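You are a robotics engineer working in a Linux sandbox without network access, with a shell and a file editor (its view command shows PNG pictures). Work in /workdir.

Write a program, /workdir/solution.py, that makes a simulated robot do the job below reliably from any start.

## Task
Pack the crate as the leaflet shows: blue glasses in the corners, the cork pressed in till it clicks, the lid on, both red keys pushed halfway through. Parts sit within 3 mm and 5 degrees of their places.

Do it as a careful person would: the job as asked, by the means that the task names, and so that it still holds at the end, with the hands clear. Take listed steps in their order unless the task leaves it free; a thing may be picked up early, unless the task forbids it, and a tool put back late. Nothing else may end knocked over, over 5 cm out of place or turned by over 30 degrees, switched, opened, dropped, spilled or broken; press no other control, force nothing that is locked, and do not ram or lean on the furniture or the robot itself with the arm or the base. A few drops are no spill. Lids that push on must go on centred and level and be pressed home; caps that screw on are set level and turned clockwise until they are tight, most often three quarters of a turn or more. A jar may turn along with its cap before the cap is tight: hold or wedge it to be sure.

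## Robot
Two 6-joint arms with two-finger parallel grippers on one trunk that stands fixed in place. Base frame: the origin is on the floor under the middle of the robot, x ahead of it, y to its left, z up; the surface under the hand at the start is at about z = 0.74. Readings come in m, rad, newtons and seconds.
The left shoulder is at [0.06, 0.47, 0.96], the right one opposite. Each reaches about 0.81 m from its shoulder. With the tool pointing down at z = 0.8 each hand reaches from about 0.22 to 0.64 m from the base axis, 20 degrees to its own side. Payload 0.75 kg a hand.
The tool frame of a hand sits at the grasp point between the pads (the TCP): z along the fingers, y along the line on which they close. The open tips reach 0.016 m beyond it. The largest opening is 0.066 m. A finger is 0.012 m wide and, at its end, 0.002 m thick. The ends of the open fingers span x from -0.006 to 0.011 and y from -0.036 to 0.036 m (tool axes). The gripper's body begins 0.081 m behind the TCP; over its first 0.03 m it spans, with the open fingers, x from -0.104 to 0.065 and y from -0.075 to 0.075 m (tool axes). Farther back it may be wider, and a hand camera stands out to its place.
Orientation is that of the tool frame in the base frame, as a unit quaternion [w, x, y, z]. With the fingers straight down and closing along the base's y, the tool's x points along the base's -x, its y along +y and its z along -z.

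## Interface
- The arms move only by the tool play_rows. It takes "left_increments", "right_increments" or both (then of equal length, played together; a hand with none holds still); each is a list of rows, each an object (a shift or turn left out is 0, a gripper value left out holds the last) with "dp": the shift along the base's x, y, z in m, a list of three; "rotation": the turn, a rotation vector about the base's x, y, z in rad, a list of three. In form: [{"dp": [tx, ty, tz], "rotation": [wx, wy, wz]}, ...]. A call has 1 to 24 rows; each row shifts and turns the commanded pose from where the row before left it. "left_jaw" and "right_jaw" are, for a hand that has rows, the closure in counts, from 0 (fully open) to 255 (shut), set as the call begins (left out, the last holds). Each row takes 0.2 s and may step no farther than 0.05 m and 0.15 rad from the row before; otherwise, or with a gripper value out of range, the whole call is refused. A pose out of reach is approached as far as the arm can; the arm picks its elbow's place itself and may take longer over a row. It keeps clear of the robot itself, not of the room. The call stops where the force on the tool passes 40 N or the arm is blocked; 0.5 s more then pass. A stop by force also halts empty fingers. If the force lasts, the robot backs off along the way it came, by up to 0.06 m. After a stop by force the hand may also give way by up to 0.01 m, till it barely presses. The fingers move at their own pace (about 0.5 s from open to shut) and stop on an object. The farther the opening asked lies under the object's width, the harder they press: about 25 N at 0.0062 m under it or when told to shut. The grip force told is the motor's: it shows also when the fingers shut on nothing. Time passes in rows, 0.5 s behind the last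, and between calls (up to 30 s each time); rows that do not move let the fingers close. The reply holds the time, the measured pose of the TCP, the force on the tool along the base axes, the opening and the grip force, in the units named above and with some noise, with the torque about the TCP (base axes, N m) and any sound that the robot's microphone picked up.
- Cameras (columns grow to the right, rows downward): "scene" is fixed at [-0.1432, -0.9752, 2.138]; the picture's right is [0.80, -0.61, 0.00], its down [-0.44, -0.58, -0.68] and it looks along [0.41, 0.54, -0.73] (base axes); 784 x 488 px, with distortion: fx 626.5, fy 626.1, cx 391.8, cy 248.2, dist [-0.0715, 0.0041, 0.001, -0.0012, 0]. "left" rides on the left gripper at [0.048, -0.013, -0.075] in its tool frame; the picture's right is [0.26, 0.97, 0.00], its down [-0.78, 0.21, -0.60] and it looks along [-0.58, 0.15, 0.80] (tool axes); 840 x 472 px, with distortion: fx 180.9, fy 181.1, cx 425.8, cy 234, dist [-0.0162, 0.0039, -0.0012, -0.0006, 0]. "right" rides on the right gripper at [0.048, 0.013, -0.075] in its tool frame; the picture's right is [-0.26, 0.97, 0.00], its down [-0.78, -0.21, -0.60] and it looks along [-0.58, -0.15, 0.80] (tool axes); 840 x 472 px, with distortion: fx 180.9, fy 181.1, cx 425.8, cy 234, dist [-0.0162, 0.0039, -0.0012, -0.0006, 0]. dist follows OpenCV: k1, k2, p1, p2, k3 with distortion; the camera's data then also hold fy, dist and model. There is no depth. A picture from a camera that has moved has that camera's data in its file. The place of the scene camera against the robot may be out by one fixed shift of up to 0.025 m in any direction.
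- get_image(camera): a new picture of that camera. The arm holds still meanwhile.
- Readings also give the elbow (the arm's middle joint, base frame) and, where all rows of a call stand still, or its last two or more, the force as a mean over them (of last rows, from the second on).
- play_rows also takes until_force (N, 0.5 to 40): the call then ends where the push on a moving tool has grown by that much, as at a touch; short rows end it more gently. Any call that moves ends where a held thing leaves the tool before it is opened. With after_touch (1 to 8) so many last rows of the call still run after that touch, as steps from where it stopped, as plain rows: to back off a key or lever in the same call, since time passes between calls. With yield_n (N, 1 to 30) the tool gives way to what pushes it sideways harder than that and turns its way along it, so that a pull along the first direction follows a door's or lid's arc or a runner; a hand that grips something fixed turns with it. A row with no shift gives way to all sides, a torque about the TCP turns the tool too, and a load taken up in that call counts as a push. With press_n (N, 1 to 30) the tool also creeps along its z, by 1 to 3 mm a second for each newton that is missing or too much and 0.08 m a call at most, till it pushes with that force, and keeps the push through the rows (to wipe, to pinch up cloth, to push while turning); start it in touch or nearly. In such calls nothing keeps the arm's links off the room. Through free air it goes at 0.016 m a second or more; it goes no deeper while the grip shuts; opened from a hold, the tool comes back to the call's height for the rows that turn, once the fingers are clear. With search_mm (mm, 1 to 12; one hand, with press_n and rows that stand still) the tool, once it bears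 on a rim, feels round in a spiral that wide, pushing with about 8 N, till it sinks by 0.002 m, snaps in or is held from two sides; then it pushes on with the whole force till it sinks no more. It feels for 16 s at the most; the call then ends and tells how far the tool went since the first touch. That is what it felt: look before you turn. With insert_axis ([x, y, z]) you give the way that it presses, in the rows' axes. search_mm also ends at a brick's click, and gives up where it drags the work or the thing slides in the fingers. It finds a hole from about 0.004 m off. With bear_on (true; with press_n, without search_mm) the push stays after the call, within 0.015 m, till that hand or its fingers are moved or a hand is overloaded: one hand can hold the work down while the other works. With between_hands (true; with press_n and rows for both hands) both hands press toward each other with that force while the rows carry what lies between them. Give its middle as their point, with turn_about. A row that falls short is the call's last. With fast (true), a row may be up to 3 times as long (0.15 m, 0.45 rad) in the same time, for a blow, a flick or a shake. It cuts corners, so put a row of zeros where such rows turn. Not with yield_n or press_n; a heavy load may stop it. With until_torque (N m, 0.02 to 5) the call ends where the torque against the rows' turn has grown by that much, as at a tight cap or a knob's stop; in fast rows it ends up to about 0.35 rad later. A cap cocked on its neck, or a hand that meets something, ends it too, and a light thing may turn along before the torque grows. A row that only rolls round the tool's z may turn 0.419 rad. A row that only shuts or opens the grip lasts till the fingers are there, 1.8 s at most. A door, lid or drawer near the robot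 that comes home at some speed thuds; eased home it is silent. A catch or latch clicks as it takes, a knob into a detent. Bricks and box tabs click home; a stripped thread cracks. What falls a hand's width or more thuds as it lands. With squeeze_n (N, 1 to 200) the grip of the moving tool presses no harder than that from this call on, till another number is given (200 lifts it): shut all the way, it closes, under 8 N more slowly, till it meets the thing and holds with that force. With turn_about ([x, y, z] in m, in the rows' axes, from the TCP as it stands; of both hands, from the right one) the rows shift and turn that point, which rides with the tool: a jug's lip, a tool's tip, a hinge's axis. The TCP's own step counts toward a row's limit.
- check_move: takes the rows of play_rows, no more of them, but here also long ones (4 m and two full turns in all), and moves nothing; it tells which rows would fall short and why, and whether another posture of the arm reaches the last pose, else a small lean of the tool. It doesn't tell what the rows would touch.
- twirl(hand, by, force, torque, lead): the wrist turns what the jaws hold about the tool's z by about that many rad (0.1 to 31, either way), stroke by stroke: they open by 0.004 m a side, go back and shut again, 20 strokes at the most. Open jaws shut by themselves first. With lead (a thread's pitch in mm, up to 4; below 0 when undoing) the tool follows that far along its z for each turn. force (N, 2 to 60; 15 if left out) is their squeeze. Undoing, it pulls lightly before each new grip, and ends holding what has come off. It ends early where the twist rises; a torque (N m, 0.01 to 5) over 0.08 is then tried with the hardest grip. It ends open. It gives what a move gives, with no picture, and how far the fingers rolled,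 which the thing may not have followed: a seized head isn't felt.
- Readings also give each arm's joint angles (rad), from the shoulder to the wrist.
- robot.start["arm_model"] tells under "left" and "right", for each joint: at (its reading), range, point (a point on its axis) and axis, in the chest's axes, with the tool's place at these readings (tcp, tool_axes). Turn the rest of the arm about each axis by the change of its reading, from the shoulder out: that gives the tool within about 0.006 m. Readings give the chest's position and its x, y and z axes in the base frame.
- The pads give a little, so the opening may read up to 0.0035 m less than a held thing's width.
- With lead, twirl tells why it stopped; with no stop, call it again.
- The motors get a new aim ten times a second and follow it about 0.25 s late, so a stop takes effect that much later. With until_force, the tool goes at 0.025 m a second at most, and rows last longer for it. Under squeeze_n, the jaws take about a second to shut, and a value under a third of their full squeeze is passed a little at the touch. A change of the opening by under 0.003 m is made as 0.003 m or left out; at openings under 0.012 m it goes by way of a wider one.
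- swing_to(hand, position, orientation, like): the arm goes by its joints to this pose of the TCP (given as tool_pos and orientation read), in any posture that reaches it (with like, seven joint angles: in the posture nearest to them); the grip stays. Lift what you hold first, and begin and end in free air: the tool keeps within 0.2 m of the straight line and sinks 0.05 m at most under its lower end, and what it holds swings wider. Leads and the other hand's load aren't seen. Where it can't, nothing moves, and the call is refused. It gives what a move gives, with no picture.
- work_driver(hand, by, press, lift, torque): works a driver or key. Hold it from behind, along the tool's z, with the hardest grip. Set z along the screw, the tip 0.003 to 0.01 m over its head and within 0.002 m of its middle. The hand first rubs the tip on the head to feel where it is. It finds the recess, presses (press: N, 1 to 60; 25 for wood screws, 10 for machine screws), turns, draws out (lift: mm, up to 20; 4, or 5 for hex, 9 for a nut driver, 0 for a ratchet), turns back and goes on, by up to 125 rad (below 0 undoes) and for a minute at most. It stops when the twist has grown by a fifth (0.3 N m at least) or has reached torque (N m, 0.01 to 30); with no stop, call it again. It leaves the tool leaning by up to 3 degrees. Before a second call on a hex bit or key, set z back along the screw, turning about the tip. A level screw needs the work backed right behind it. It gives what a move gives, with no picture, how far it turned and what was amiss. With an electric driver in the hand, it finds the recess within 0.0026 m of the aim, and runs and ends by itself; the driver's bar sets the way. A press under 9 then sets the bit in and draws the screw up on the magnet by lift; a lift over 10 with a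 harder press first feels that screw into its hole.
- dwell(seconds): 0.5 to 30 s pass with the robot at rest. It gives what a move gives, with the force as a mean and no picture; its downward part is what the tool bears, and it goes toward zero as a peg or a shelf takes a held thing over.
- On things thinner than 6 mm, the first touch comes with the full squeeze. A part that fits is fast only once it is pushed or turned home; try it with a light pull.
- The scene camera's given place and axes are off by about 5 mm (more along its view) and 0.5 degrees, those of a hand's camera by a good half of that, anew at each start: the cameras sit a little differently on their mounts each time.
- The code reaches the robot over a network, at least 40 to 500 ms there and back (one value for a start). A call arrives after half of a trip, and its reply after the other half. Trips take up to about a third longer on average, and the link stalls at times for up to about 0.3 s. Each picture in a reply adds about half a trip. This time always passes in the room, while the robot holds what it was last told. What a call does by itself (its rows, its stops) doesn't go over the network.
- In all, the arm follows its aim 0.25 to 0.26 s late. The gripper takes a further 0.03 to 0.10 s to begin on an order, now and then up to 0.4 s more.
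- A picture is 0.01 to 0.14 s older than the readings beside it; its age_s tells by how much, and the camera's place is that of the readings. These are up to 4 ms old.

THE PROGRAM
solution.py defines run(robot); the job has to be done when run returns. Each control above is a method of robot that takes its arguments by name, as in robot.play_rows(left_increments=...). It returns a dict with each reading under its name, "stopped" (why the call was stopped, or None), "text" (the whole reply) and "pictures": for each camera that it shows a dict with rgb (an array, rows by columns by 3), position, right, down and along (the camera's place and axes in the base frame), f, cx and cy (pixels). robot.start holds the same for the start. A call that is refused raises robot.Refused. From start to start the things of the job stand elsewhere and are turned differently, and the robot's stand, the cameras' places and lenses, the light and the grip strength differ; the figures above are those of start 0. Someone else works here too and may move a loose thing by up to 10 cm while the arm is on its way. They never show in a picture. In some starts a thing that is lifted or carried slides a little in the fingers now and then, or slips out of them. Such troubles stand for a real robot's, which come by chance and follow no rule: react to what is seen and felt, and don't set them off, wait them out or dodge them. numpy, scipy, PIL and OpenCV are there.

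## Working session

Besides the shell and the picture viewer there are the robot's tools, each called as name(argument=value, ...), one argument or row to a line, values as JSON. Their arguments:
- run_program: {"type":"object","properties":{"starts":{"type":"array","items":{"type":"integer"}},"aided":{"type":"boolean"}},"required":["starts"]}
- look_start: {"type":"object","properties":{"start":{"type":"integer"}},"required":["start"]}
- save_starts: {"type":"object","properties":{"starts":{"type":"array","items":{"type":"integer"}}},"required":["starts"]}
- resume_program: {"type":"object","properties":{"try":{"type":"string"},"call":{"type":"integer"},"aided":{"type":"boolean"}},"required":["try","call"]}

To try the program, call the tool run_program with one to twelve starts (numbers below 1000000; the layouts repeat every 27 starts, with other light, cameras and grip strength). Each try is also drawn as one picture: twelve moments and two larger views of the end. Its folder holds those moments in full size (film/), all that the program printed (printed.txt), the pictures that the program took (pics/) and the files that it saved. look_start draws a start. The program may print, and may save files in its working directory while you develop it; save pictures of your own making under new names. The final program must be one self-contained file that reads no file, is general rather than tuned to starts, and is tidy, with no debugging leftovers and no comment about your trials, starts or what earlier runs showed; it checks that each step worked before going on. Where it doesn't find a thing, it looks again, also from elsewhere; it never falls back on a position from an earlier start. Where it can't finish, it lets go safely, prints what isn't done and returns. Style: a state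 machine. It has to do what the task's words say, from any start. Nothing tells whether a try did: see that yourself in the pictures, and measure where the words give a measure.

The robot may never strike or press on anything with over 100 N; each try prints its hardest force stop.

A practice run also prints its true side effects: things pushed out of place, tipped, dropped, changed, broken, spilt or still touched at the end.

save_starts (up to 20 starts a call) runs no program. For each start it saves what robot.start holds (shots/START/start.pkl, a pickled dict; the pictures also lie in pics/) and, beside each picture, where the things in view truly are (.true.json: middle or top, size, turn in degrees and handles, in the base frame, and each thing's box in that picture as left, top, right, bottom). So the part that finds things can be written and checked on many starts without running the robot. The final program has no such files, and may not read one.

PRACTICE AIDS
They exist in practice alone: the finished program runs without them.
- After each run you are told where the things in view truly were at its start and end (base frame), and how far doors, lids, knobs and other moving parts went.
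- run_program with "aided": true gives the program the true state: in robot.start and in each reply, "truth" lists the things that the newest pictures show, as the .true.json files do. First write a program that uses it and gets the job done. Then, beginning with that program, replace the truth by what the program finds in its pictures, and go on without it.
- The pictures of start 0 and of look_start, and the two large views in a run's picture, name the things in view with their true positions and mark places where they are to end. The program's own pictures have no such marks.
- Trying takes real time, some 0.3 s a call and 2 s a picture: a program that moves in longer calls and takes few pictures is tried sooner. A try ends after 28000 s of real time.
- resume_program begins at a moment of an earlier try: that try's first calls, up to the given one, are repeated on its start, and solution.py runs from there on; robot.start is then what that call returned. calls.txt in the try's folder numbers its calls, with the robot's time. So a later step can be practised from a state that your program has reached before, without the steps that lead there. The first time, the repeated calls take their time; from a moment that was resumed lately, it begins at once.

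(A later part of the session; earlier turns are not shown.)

run_program(
  starts=[0,1,17,20],
  aided=true,
)

```text
start 0: the program ran to its end; ended at 382 s after 201 calls; force stops 0; side effects: none; picture: runs/015_start0/film.png
truly, at the start (base frame, m): plywood crate middle [0.461, 0.06, 0.798], turned -91.0 degrees; crate lid middle [0.728, -0.242, 0.757], turned -106.0 degrees; card divider middle [0.526, 0.318, 0.769], turned -92.0 degrees; card divider middle [0.56, 0.317, 0.769], turned -92.0 degrees; card divider middle [0.594, 0.316, 0.769], turned -92.0 degrees; card divider middle [0.628, 0.315, 0.769], turned -92.0 degrees; green flask middle [0.445, 0.394, 0.777], turned 161.0 degrees; red lid key middle [0.481, 0.268, 0.756], turned -78.0 degrees; red lid key middle [0.609, 0.089, 0.748], turned 15.0 degrees; blue cordial glass middle [0.548, -0.149, 0.779], turned 80.0 degrees; blue cordial glass middle [0.536, -0.214, 0.779], turned 80.0 degrees; blue cordial glass middle [0.524, -0.279, 0.779], turned 80.0 degrees; blue cordial glass middle [0.512, -0.344, 0.779], turned 80.0 degrees; orange cordial glass middle [0.483, -0.137, 0.779], turned 80.0 degrees; orange cordial glass middle [0.471, -0.202, 0.779], turned 80.0 degrees; orange cordial glass middle [0.459, -0.267, 0.779], turned 80.0 degrees
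truly, at the end (base frame, m): plywood crate middle [0.315, -0.009, 0.798], turned -90.0 degrees; crate lid middle [0.314, -0.008, 0.839], turned -90.0 degrees; card divider middle [0.526, 0.318, 0.769], turned -92.0 degrees; card divider middle [0.56, 0.317, 0.769], turned -92.0 degrees; card divider middle [0.594, 0.316, 0.769], turned -92.0 degrees; card divider middle [0.628, 0.315, 0.769], turned -92.0 degrees; green flask middle [0.445, 0.394, 0.777], turned 161.0 degrees; red lid key middle [0.314, -0.103, 0.838], turned -91.0 degrees; red lid key middle [0.316, 0.085, 0.838], turned 90.0 degrees; blue cordial glass middle [0.548, -0.149, 0.779], turned 80.0 degrees; blue cordial glass middle [0.536, -0.214, 0.779], turned 80.0 degrees; blue cordial glass middle [0.524, -0.279, 0.779], turned 80.0 degrees; blue cordial glass middle [0.512, -0.344, 0.779], turned 80.0 degrees; orange cordial glass middle [0.483, -0.137, 0.779], turned 80.0 degrees; orange cordial glass middle [0.471, -0.202, 0.779], turned 80.0 degrees; orange cordial glass middle [0.459, -0.267, 0.779], turned 80.0 degrees

start 1: the program ran to its end; ended at 334 s after 179 calls; force stops 0; side effects: none; picture: runs/015_start1/film.png
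truly, at the start (base frame, m): plywood crate middle [0.471, 0.06, 0.798], turned -79.0 degrees; crate lid middle [0.709, -0.223, 0.757], turned -80.0 degrees; card divider middle [0.528, 0.31, 0.769], turned -90.0 degrees; card divider middle [0.562, 0.31, 0.769], turned -90.0 degrees; card divider middle [0.596, 0.31, 0.769], turned -90.0 degrees; card divider middle [0.63, 0.31, 0.769], turned -90.0 degrees; green flask middle [0.421, 0.405, 0.774], turned 63.0 degrees; red lid key middle [0.304, 0.257, 0.748], turned 118.0 degrees; red lid key middle [0.384, 0.208, 0.748], turned 166.0 degrees; blue cordial glass middle [0.529, -0.118, 0.779], turned 93.0 degrees; blue cordial glass middle [0.532, -0.184, 0.779], turned 93.0 degrees; blue cordial glass middle [0.536, -0.25, 0.779], turned 93.0 degrees; blue cordial glass middle [0.539, -0.316, 0.779], turned 93.0 degrees; orange cordial glass middle [0.463, -0.121, 0.779], turned 93.0 degrees; orange cordial glass middle [0.466, -0.187, 0.779], turned 93.0 degrees; orange cordial glass middle [0.47, -0.253, 0.779], turned 93.0 degrees
truly, at the end (base frame, m): plywood crate middle [0.311, 0.001, 0.798], turned -89.0 degrees; crate lid middle [0.312, 0.0, 0.839], turned -89.0 degrees; card divider middle [0.528, 0.31, 0.769], turned -90.0 degrees; card divider middle [0.562, 0.31, 0.769], turned -90.0 degrees; card divider middle [0.596, 0.31, 0.769], turned -90.0 degrees; card divider middle [0.63, 0.31, 0.769], turned -90.0 degrees; green flask middle [0.421, 0.405, 0.774], turned 63.0 degrees; red lid key middle [0.311, 0.095, 0.838], turned 91.0 degrees; red lid key middle [0.312, -0.093, 0.838], turned 91.0 degrees; blue cordial glass middle [0.529, -0.118, 0.779], turned 93.0 degrees; blue cordial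 glass middle [0.532, -0.184, 0.779], turned 93.0 degrees; blue cordial glass middle [0.536, -0.25, 0.779], turned 93.0 degrees; blue cordial glass middle [0.539, -0.316, 0.779], turned 93.0 degrees; orange cordial glass middle [0.463, -0.121, 0.779], turned 93.0 degrees; orange cordial glass middle [0.466, -0.187, 0.779], turned 93.0 degrees; orange cordial glass middle [0.47, -0.253, 0.779], turned 93.0 degrees

start 17: the program ran to its end; ended at 674 s after 310 calls; force stops 0; side effects: none; picture: runs/015_start17/film.png
truly, at the start (base frame, m): plywood crate middle [0.463, 0.062, 0.798], turned -100.0 degrees; crate lid middle [0.728, -0.251, 0.757], turned -105.0 degrees; card divider middle [0.528, 0.31, 0.769], turned -90.0 degrees; card divider middle [0.562, 0.31, 0.769], turned -90.0 degrees; card divider middle [0.596, 0.31, 0.769], turned -90.0 degrees; card divider middle [0.63, 0.31, 0.769], turned -90.0 degrees; green flask middle [0.274, 0.323, 0.769], turned 144.0 degrees; red lid key middle [0.389, 0.255, 0.748], turned -172.0 degrees; red lid key middle [0.607, 0.175, 0.746], turned 151.0 degrees; blue cordial glass middle [0.543, -0.148, 0.779], turned 87.0 degrees; blue cordial glass middle [0.54, -0.214, 0.779], turned 87.0 degrees; blue cordial glass middle [0.537, -0.28, 0.779], turned 87.0 degrees; blue cordial glass middle [0.533, -0.346, 0.779], turned 87.0 degrees; orange cordial glass middle [0.477, -0.145, 0.779], turned 87.0 degrees; orange cordial glass middle [0.474, -0.211, 0.779], turned 87.0 degrees; orange cordial glass middle [0.471, -0.277, 0.779], turned 87.0 degrees
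truly, at the end (base frame, m): plywood crate middle [0.318, -0.002, 0.798], turned -90.0 degrees; crate lid middle [0.317, -0.001, 0.839], turned -90.0 degrees; card divider middle [0.528, 0.31, 0.769], turned -90.0 degrees; card divider middle [0.562, 0.31, 0.769], turned -90.0 degrees; card divider middle [0.596, 0.31, 0.769], turned -90.0 degrees; card divider middle [0.63, 0.31, 0.769], turned -90.0 degrees; green flask middle [0.274, 0.323, 0.769], turned 144.0 degrees; red lid key middle [0.319, -0.096, 0.838], turned -90.0 degrees; red lid key middle [0.335, 0.257, 0.746], turned -120.0 degrees; blue cordial glass middle [0.543, -0.148, 0.779], turned 87.0 degrees; blue cordial glass middle [0.54, -0.214, 0.779], turned 87.0 degrees; blue cordial glass middle [0.537, -0.28, 0.779], turned 87.0 degrees; blue cordial glass middle [0.533, -0.346, 0.779], turned 87.0 degrees; orange cordial glass middle [0.477, -0.145, 0.779], turned 87.0 degrees; orange cordial glass middle [0.474, -0.211, 0.779], turned 87.0 degrees; orange cordial glass middle [0.471, -0.277, 0.779], turned 87.0 degrees

start 20: the program ran to its end; ended at 382 s after 179 calls; force stops 0; side effects: none; picture: runs/015_start20/film.png
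truly, at the start (base frame, m): plywood crate middle [0.463, -0.007, 0.798], turned -89.0 degrees; crate lid middle [0.723, -0.287, 0.757], turned -96.0 degrees; card divider middle [0.528, 0.26, 0.769], turned -90.0 degrees; card divider middle [0.562, 0.26, 0.769], turned -90.0 degrees; card divider middle [0.596, 0.26, 0.769], turned -90.0 degrees; card divider middle [0.63, 0.26, 0.769], turned -90.0 degrees; green flask middle [0.486, 0.362, 0.777], turned 79.0 degrees; red lid key middle [0.449, 0.137, 0.752], turned -145.0 degrees; red lid key middle [0.623, -0.092, 0.748], turned -118.0 degrees; blue cordial glass middle [0.557, -0.183, 0.779], turned 87.0 degrees; blue cordial glass middle [0.554, -0.249, 0.779], turned 87.0 degrees; blue cordial glass middle [0.551, -0.315, 0.779], turned 87.0 degrees; blue cordial glass middle [0.548, -0.381, 0.779], turned 87.0 degrees; orange cordial glass middle [0.491, -0.18, 0.779], turned 87.0 degrees; orange cordial glass middle [0.488, -0.246, 0.779], turned 87.0 degrees; orange cordial glass middle [0.485, -0.312, 0.779], turned 87.0 degrees
truly, at the end (base frame, m): plywood crate middle [0.313, -0.001, 0.798], turned -90.0 degrees; crate lid middle [0.313, 0.0, 0.839], turned -89.0 degrees; card divider middle [0.528, 0.26, 0.769], turned -90.0 degrees; card divider middle [0.562, 0.26, 0.769], turned -90.0 degrees; card divider middle [0.596, 0.26, 0.769], turned -90.0 degrees; card divider middle [0.63, 0.26, 0.769], turned -90.0 degrees; green flask middle [0.486, 0.362, 0.777], turned 79.0 degrees; red lid key middle [0.314, -0.095, 0.838], turned -88.0 degrees; red lid key middle [0.312, 0.096, 0.838], turned -89.0 degrees; blue cordial glass middle [0.558, -0.181, 0.779], turned 83.0 degrees; blue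 cordial glass middle [0.554, -0.249, 0.779], turned 87.0 degrees; blue cordial glass middle [0.551, -0.315, 0.779], turned 87.0 degrees; blue cordial glass middle [0.548, -0.381, 0.779], turned 87.0 degrees; orange cordial glass middle [0.491, -0.18, 0.779], turned 87.0 degrees; orange cordial glass middle [0.488, -0.246, 0.779], turned 87.0 degrees; orange cordial glass middle [0.485, -0.312, 0.779], turned 87.0 degrees
```

```bash
cd /workdir/runs; for s in 0 1 20; do echo "=== $s"; sed -n '/take lid/,$p' 015_start$s/log.txt | grep -v "sight\|found\|compare\|track\|watcher" | cut -c1-150; done; echo == 17;  sed -n '/take lid/,$p' 015_start17/log.txt | grep -v "sight\|compare\|watcher\|track crate\|track rack\|glass" | cut -c1-150
```

```text
=== 0
  63  24  151 take lid right 4.6 [730.3 -228.4 756.5] lean 45 stretch 0.585 to [310.3 -0.2 821.0]
  72  26  166   shut [-1.5 -0.7 -0.7 -0.2 -0.5 0.7] opening 19.6
  73  26  168   short right 11 True [721.7 -228.8 790.3]
  84  30  188   brink [-0.4 -0.1 -0.4 -0.7 0.4 0.2] [0.0 0.2 -1.6]
  91  32  194   probe [0.8 0.3 0.3 -0.4 0.6 -0.0] [-0.2 0.4 -1.0]
  92  32  197   seated [-0.9 -0.7 0.0 0.1 0.0 0.1] [1.1 -2.0 5.6] 19.6
  96  34  201   check lid True [0.3 0.3 0.6 0.0 0.1 0.3]
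  96  34  201   TRUE crate lid [-1.0 1.0 99.0] yaw 0.0 tilt 0 crate [-4.5 6.7 0.7]
  96  34  201 take key left 7.2 [603.1 102.1 747.5] lean 31 stretch 0.589 to [311.7 -96.8 837.0]
 102  35  216 take key left 3.7 [470.9 277.1 758.0] lean 20 stretch 0.406 to [311.7 -96.8 837.0]
 113  37  236   shut [-0.9 -0.7 -0.2 0.0 0.0 0.3] opening 11.0
 127  41  260   brink [-0.5 0.5 0.6 -0.1 0.4 0.0] [0.8 -0.6 0.9]
 130  43  262   probe [-0.2 1.2 0.4 0.5 0.4 -0.2] [-2.3 4.1 -0.8]
 133  45  264   pushed [2.3 -0.4 -1.4 0.1 0.4 0.1] [-2.5 6.9 0.5]
 133  45  264   seated [2.3 -0.4 -1.4 0.1 0.4 0.1] [-2.5 6.9 0.5] 11.0
 137  47  269   check key True [0.3 0.1 -0.4 -0.7 0.0 -0.8]
 137  47  269   TRUE red lid key [-1.0 -94.0 98.0] yaw -1.0 tilt 0 crate [-5.8 8.7 1.1]
 137  47  269 take key left 9.4 [605.7 99.6 747.6] lean 34 stretch 0.578 to [330.0 260.0 748.0]
 149  49  295   shut [-0.6 -0.3 -1.2 -0.1 -0.5 0.4] opening 52.9
 159  49  316   down [0.4 1.1 -0.7 0.3 -0.1 0.1] 52.9 [-0.7 1.8 0.6]
 162  50  320   TRUE red lid key [338.0 250.0 748.0] 148.0 0
 162  50  320 take key left 2.1 [329.2 257.4 748.0] lean 10 stretch 0.401 to [307.3 94.2 837.0]
 173  52  339   shut [-0.4 0.3 1.0 0.4 -0.0 -0.1] opening 11.0
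 185  56  359   brink [-0.4 0.2 0.6 -0.5 0.0 0.2] [-1.0 1.3 -0.1]
 188  58  362   probe [-0.0 0.6 1.3 -0.2 -0.4 -0.0] [2.2 -5.7 -0.4]
 191  60  364   pushed [1.2 -1.6 0.2 -0.1 0.1 0.1] [1.8 -3.9 -1.2]
 194  62  366   pushed [1.2 -1.2 0.4 -0.1 0.2 0.2] [1.8 -4.8 -1.4]
 194  62  366   seated [1.2 -1.2 0.4 -0.1 0.2 0.2] [1.8 -4.8 -1.4] 11.0
 198  64  371   check key True [0.9 -1.1 -0.1 -0.0 0.0 0.0]
 198  64  371   TRUE red lid key [1.0 94.0 98.0] yaw 0.0 tilt 0 crate [-4.3 8.6 0.8]
 201  64  382 END cpu 37.417132127
=== 1
  65  24  146 take lid right 2.6 [706.4 -227.2 756.2] lean 36 stretch 0.576 to [310.0 -0.1 821.0]
  74  26  161   shut [-2.9 -0.0 -3.5 -0.1 -0.9 0.7] opening 19.5
  76  26  165   short right 10 True [701.2 -228.5 908.2]
  90  30  186   brink [-0.1 1.0 -0.3 0.5 -0.4 0.0] [0.2 0.7 -1.0]
  97  32  193   probe [-0.6 1.9 -0.5 0.5 -0.4 -0.0] [-0.6 -1.7 -1.8]
  98  32  196   seated [-0.7 0.7 2.9 0.3 -0.5 -0.0] [-1.1 2.4 2.5] 19.5
 102  34  200   check lid True [1.1 -0.8 0.5 -0.0 0.3 0.0]
 102  34  200   TRUE crate lid [1.0 -1.0 99.0] yaw 0.0 tilt 0 crate [-1.0 0.1 -0.4]
 102  34  200 take key left 5.5 [383.8 206.8 746.9] lean 9 stretch 0.369 to [310.9 -93.4 837.0]
 116  36  227   shut [0.6 0.5 -0.5 0.5 0.0 0.3] opening 10.9
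 131  40  259   brink [0.4 -0.2 1.0 -0.1 0.0 0.2] [0.4 -1.9 1.1]
 134  42  261   probe [-0.3 1.0 1.2 -0.1 -0.2 -0.3] [-2.7 5.3 -0.5]
 137  44  263   pushed [0.0 0.7 0.5 0.1 0.3 0.3] [-3.1 7.0 0.2]
 137  44  263   seated [0.0 0.7 0.5 0.1 0.3 0.3] [-3.1 7.0 0.2] 10.9
 141  46  268   check key True [-0.2 0.4 0.4 0.0 0.6 0.4]
 141  46  268   TRUE red lid key [-0.6 -94.0 98.0] yaw 0.0 tilt 0 crate [-0.4 -1.1 -0.7]
 141  46  268 take key left 3.2 [304.4 255.7 748.6] lean 0 stretch 0.346 to [310.0 94.3 837.0]
 154  48  295   shut [-1.1 0.3 0.3 -0.1 -0.1 0.0] opening 10.9
 167  52  315   brink [-0.2 0.1 0.6 0.0 0.2 -0.1] [-3.2 2.7 1.5]
 170  54  318   probe [-0.9 -1.4 0.8 -0.1 -0.6 -0.7] [2.6 -4.9 -1.0]
 173  56  320   pushed [0.7 -0.5 0.9 0.0 0.3 0.2] [2.7 -5.0 -1.4]
 173  56  320   seated [0.7 -0.5 0.9 0.0 0.3 0.2] [2.7 -5.0 -1.4] 10.9
 177  58  324   check key True [0.3 -0.2 0.0 -0.1 0.4 0.3]
 177  58  324   TRUE red lid key [1.6 94.0 98.0] yaw 0.0 tilt 0 crate [-0.0 -2.6 -0.5]
 179  58  334 END cpu 34.119939892
=== 20
  64  24  173 take lid right 2.3 [721.6 -287.0 756.6] lean 36 stretch 0.575 to [310.4 0.6 821.0]
  73  26  191   shut [-0.9 0.8 0.4 0.4 -0.3 -0.2] opening 19.8
  88  30  220   brink [0.2 -0.2 -0.5 0.3 -0.6 -0.1] [0.2 1.3 -0.8]
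  95  32  227   probe [-0.2 0.0 -0.3 -0.1 0.2 -0.3] [0.2 0.0 -0.9]
  96  32  231   seated [-0.9 1.3 1.3 0.2 0.2 -0.1] [-2.5 0.5 2.4] 19.8
 100  34  235   check lid True [-0.2 0.5 0.6 -0.0 -0.0 0.2]
 100  34  235   TRUE crate lid [0.0 1.0 99.0] yaw 0.0 tilt 0 crate [-1.2 1.4 0.2]
 100  34  235 take key left 3.1 [447.8 137.5 751.4] lean 15 stretch 0.563 to [311.1 -94.1 837.0]
 110  36  258   shut [-0.1 0.1 -1.7 0.1 -0.1 0.4] opening 10.9
 125  40  286   brink [0.5 -0.2 0.3 1.1 0.2 -0.2] [1.3 -1.3 4.2]
 128  42  288   probe [-1.3 0.6 1.0 0.6 -0.5 -0.9] [-2.5 3.2 1.3]
 131  44  292   pushed [0.4 -0.0 0.7 -1.1 1.0 0.0] [-2.6 5.5 2.5]
 131  44  292   seated [0.4 -0.0 0.7 -1.1 1.0 0.0] [-2.6 5.5 2.5] 10.9
 135  46  298   check key True [-0.4 -0.2 0.0 -0.5 0.3 1.0]
 135  46  298   TRUE red lid key [1.0 -95.0 98.0] yaw 2.0 tilt 0 crate [-0.8 1.4 0.7]
 135  46  298 take key right 6.6 [621.5 -91.5 746.9] lean 31 stretch 0.572 to [310.9 94.8 837.0]
 150  48  330   shut [0.3 -0.2 0.1 0.1 0.4 -0.1] opening 11.2
 163  52  355   brink [0.4 -0.1 0.8 -0.4 -0.1 -0.2] [0.9 1.7 2.1]
 166  54  357   probe [1.1 -1.8 1.8 -0.5 -0.4 -0.1] [-2.5 -4.7 -0.5]
 169  56  360   pushed [1.3 -1.8 0.5 -0.4 0.0 0.3] [-2.2 -4.4 0.7]
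 172  58  363   pushed [0.7 -0.2 1.0 0.1 0.1 0.7] [-2.1 -3.9 1.6]
 172  58  363   seated [0.7 -0.2 1.0 0.1 0.1 0.7] [-2.1 -3.9 1.6] 10.9
 176  60  369   check key True [0.2 1.3 0.1 0.4 0.3 0.2]
 176  60  369   TRUE red lid key [-1.0 97.0 98.0] yaw 1.0 tilt 0 crate [-1.4 1.6 0.5]
 179  60  382 END cpu 33.285500794
== 17
  63  24  140 take lid right 3.7 [722.8 -249.2 754.8] lean 36 stretch 0.589 to [312.0 0.1 821.0]
  66  25  147   track lid 0.78 tint 1.0 153 [1.2 1.7 3.4] [-0.0 0.3 -0.1]
  68  26  149   track lid 0.74 tint 1.0 404 [0.4 -0.1 -0.2] [-0.1 0.2 -0.1]
  73  26  156   shut [0.5 -1.1 1.0 -0.1 -0.1 0.3] opening 19.5
  74  26  158   short right 13 True [717.7 -246.9 790.4]
  84  30  174   brink [0.1 -0.5 0.3 -0.4 0.0 0.1] [-0.7 0.3 -1.6]
  91  32  180   probe [0.7 0.6 1.5 -0.3 0.2 0.1] [-0.2 -0.7 -0.7]
  92  32  183   seated [-0.1 1.0 0.2 -0.1 -0.3 -0.0] [-0.7 -1.0 10.2] 19.5
  96  34  186   check lid True [0.2 0.5 0.6 -0.0 0.0 -0.2]
  96  34  186   TRUE crate lid [-1.0 0.0 99.0] yaw 0.0 tilt 0 crate [-5.2 -0.1 0.5]
  96  34  186 take key left 3.6 [381.4 257.3 747.9] lean 10 stretch 0.432 to [313.6 -95.6 837.0]
 102  35  199   track key 0.81 0.69 tint 0.99 43 [1.3 -0.1 0.4] [2.2 0.4 -0.0]
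 104  36  202   track key 0.79 0.61 tint 1.0 120 [-0.1 -0.3 -0.3] [-2.0 0.3 0.1]
 109  36  209   shut [-0.5 -0.4 0.6 -0.2 -0.2 0.4] opening 10.9
 122  40  231   brink [0.5 0.1 0.1 -0.4 -0.2 0.3] [0.2 0.2 4.5]
 125  42  233   probe [-0.2 -1.1 2.0 -0.8 -0.4 0.3] [-2.4 5.1 -0.4]
 128  44  236   pushed [0.7 0.2 0.6 -0.2 -0.3 -0.2] [-3.3 5.8 1.9]
 128  44  236   seated [0.7 0.2 0.6 -0.2 -0.3 -0.2] [-3.3 5.8 1.9] 10.9
 132  46  240   check key True [0.8 -0.1 0.5 -0.7 -0.4 -0.3]
 132  46  240   TRUE red lid key [1.0 -94.0 98.0] yaw 0.0 tilt 0 crate [-5.8 4.4 0.4]
 132  46  240 take key left 20.8 [599.4 177.6 746.6] lean 10 stretch 0.584 to [330.0 260.0 746.0]
 137  47  273   track key 0.54 0.76 tint 1.0 48 [2.3 0.4 -0.2] [1.9 -0.1 0.2]
 139  48  276   track key 0.46 0.77 tint 0.99 124 [-0.5 0.1 -0.7] [-1.5 -0.4 0.3]
 144  48  283   shut [0.3 0.2 0.6 -0.3 0.3 0.1] opening 15.0
 154  48  302   down [0.9 -0.1 0.1 -0.3 -0.0 0.1] 15.0 [-0.8 1.3 1.3]
 157  49  305   track key 0.53 0.78 tint 1.0 82 [-1.8 -1.0 1.5] [0.7 2.9 -0.2]
 157  49  305   TRUE red lid key [335.0 257.0 746.0] -120.0 90
 157  49  305 take key left 15.1 [328.2 259.0 747.5] lean 8 stretch 0.376 to [330.0 260.0 746.0]
 161  50  332   track key 0.58 0.67 tint 1.0 43 [-0.1 -0.1 -0.4] [-0.7 -0.9 -0.2]
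 163  51  334   track key 0.59 0.8 tint 1.0 116 [0.3 0.3 -0.7] [-0.2 -1.8 0.2]
 167  51  340   shut [0.4 0.2 0.8 0.2 0.2 0.2] opening 52.8
 175  51  353   down [-0.3 -0.2 -1.0 0.2 -0.0 -0.1] 52.8 [-1.1 0.9 10.7]
 178  52  358   track key 0.61 0.83 tint 1.0 73 [0.1 -0.3 0.7] [-0.3 -0.3 0.0]
 178  52  358   TRUE red lid key [336.0 257.0 746.0] -120.0 90
 178  52  358 take key left 11.3 [330.1 259.7 746.7] lean 40 stretch 0.485 to [330.0 260.0 748.0]
 183  53  368   track key 0.63 0.76 tint 1.0 44 [-0.5 -1.1 -0.3] [0.9 2.5 -0.2]
 183  53  368 take key left 15.3 [329.6 258.6 746.4] lean 7 stretch 0.376 to [330.0 260.0 746.0]
 186  54  393   track key 0.6 0.75 tint 1.0 43 [0.4 0.5 0.2] [-0.4 -0.3 -0.1]
 188  55  396   track key 0.58 0.79 tint 1.0 116 [0.1 0.6 -0.3] [-0.5 -1.6 0.3]
 193  55  403   shut [-0.7 -0.2 0.3 0.3 -0.0 -0.0] opening 52.8
 201  55  416   down [-0.1 -0.2 -0.3 0.1 0.2 -0.0] 52.8 [0.9 -0.3 3.2]
 204  56  420   track key 0.59 0.81 tint 1.0 73 [-0.3 -0.2 0.5] [-0.2 -0.1 0.1]
 204  56  420   TRUE red lid key [336.0 257.0 746.0] -120.0 90
 204  56  420 take key left 11.4 [329.7 259.8 746.5] lean 40 stretch 0.485 to [330.0 260.0 748.0]
 208  57  429   track key 0.58 0.8 tint 1.0 43 [0.0 -1.3 0.1] [1.4 3.3 0.1]
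 208  57  429 take key left 15.2 [329.7 258.5 746.6] lean 8 stretch 0.38 to [330.0 260.0 746.0]
 211  58  454   track key 0.6 0.7 tint 1.0 43 [-0.3 0.7 0.3] [-0.6 -0.9 0.0]
 213  59  457   track key 0.6 0.79 tint 1.0 115 [0.3 0.4 -0.5] [-0.6 -2.3 0.0]
 218  59  464   shut [-0.2 0.3 0.6 0.1 0.1 -0.1] opening 52.8
 226  59  477   down [0.9 -0.6 -1.0 0.2 -0.4 -0.3] 52.8 [-0.8 1.3 0.4]
 229  60  480   track key 0.63 0.82 tint 1.0 73 [-1.2 0.2 0.4] [-0.4 -0.0 0.3]
 229  60  480   TRUE red lid key [335.0 258.0 746.0] -120.0 90
 229  60  480 take key left 11.6 [328.8 260.2 746.4] lean 40 stretch 0.484 to [330.0 260.0 748.0]
 233  61  489   track key 0.59 0.81 tint 1.0 41 [0.1 -1.3 -0.1] [0.4 1.2 0.4]
 233  61  489 take key left 15.4 [328.9 258.9 746.2] lean 6 stretch 0.37 to [330.0 260.0 746.0]
 236  62  514   track key 0.6 0.74 tint 1.0 43 [-0.2 0.8 0.0] [0.1 0.4 -0.4]
 238  63  517   track key 0.58 0.8 tint 1.0 116 [0.2 0.5 -0.0] [0.1 -1.5 0.2]
 242  63  523   shut [-0.9 0.0 0.2 -0.1 0.2 0.2] opening 52.8
 250  63  536   down [0.8 -0.6 -0.7 -0.2 0.0 -0.2] 52.8 [-1.0 0.8 1.0]
 253  64  539   track key 0.64 0.83 tint 1.0 73 [-0.9 0.1 0.7] [-0.1 -0.0 0.0]
 253  64  539   TRUE red lid key [335.0 258.0 746.0] -120.0 90
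 253  64  539 take key left 11.3 [329.1 260.1 746.7] lean 40 stretch 0.485 to [330.0 260.0 748.0]
 258  65  549   track key 0.7 0.8 tint 1.0 41 [0.1 -1.3 0.0] [0.6 2.4 -0.2]
 258  65  549 take key left 15.3 [329.2 258.9 746.7] lean 7 stretch 0.375 to [330.0 260.0 746.0]
 261  66  574   track key 0.58 0.69 tint 1.0 45 [-0.5 0.7 0.0] [-0.6 -0.1 -0.0]
 263  67  577   track key 0.57 0.79 tint 1.0 116 [0.6 0.4 -0.2] [-0.4 -2.0 0.2]
 267  67  583   shut [0.5 0.6 1.0 -0.2 0.3 -0.0] opening 52.8
 275  67  596   down [0.1 0.7 -1.1 -0.0 0.2 0.0] 52.8 [-0.4 0.9 0.9]
 278  68  599   track key 0.62 0.82 tint 1.0 73 [0.1 -1.2 0.9] [-0.2 -0.1 0.1]
 278  68  599   TRUE red lid key [336.0 256.0 746.0] -120.0 90
 278  68  599 take key left 11.1 [330.1 258.8 746.9] lean 40 stretch 0.486 to [330.0 260.0 748.0]
 282  69  608   track key 0.6 0.81 tint 1.0 43 [-0.7 -1.5 0.0] [1.1 2.7 0.1]
 282  69  608 take key left 15.2 [329.4 257.3 746.9] lean 8 stretch 0.378 to [330.0 260.0 746.0]
 285  70  631   track key 0.58 0.72 tint 1.0 43 [-0.2 1.1 -0.1] [-0.2 -0.3 -0.1]
 287  71  634   track key 0.59 0.8 tint 1.0 116 [0.3 0.2 -0.3] [-1.1 -1.8 0.0]
 291  71  640   shut [-0.8 0.5 0.4 -0.3 -0.0 -0.1] opening 52.8
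 301  71  655   down [0.8 -0.1 -0.7 0.0 0.0 0.1] 52.8 [-0.2 0.5 4.9]
 304  72  660   track key 0.64 0.83 tint 1.0 73 [-0.9 -0.5 0.6] [-0.1 0.0 0.1]
 304  72  660   TRUE red lid key [335.0 257.0 746.0] -120.0 90
 304  72  660 take key left 11.3 [329.1 259.5 746.6] lean 40 stretch 0.485 to [330.0 260.0 748.0]
 308  73  668   track key 0.67 0.79 tint 1.0 42 [0.1 -0.8 -0.5] [0.4 1.3 -0.5]
 310  73  674 not done: the key is not in its place
 310  73  674 END cpu 189.554534852
```

```bash
cd /workdir; wc -l src/*.py dev/*.py; cat dev/mode.py; cat build.py
```

```text
    95 src/a_head.py
   106 src/b_shape.py
   266 src/c_view.py
   119 src/d_models.py
   223 src/e_arm.py
    67 src/f_calib.py
   184 src/g_world.py
   285 src/h_plan.py
   212 src/i_scout.py
   432 src/j_job.py
    25 dev/c1.py
     9 dev/c2.py
    11 dev/d1.py
    12 dev/d2.py
    16 dev/d3.py
     8 dev/ed.py
    26 dev/g1.py
    21 dev/k1.py
    24 dev/k2.py
    65 dev/lib.py
    23 dev/m1.py
    35 dev/m2.py
    20 dev/m3.py
    33 dev/m4.py
    22 dev/m5.py
     1 dev/mode.py
   374 dev/old_job.py
    41 dev/p1.py
    10 dev/p2.py
    14 dev/p3.py
     7 dev/pics.py
    12 dev/q1.py
    20 dev/q2.py
    16 dev/q3.py
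    17 dev/q4.py
    14 dev/q5.py
    26 dev/rp.py
    10 dev/sheet.py
    23 dev/spy.py
    56 dev/t1.py
    39 dev/t10.py
    14 dev/t11.py
    23 dev/t12.py
    19 dev/t13.py
     6 dev/t14.py
    21 dev/t15.py
    14 dev/t16.py
    17 dev/t17.py
    13 dev/t18.py
     8 dev/t2.py
    26 dev/t3.py
    52 dev/t4.py
    12 dev/t5.py
    19 dev/t6.py
    10 dev/t7.py
     7 dev/t8.py
    21 dev/t9.py
    35 dev/util.py
    53 dev/x0.py
    59 dev/x1.py
    10 dev/x2.py
    49 dev/x3.py
  3507 total
job.todo=job.todo[-3:]; job.inspections=0
"""python build.py [dev tail ...]: concatenates src/*.py (+ dev tails) into solution.py"""
import glob,sys
parts=[open(f).read().strip('\n') for f in sorted(glob.glob('/workdir/src/*.py'))+sys.argv[1:]]
open('/workdir/solution.py','w').write('\n\n\n'.join(parts)+'\n')
compile(open('/workdir/solution.py').read(),'solution.py','exec')
```

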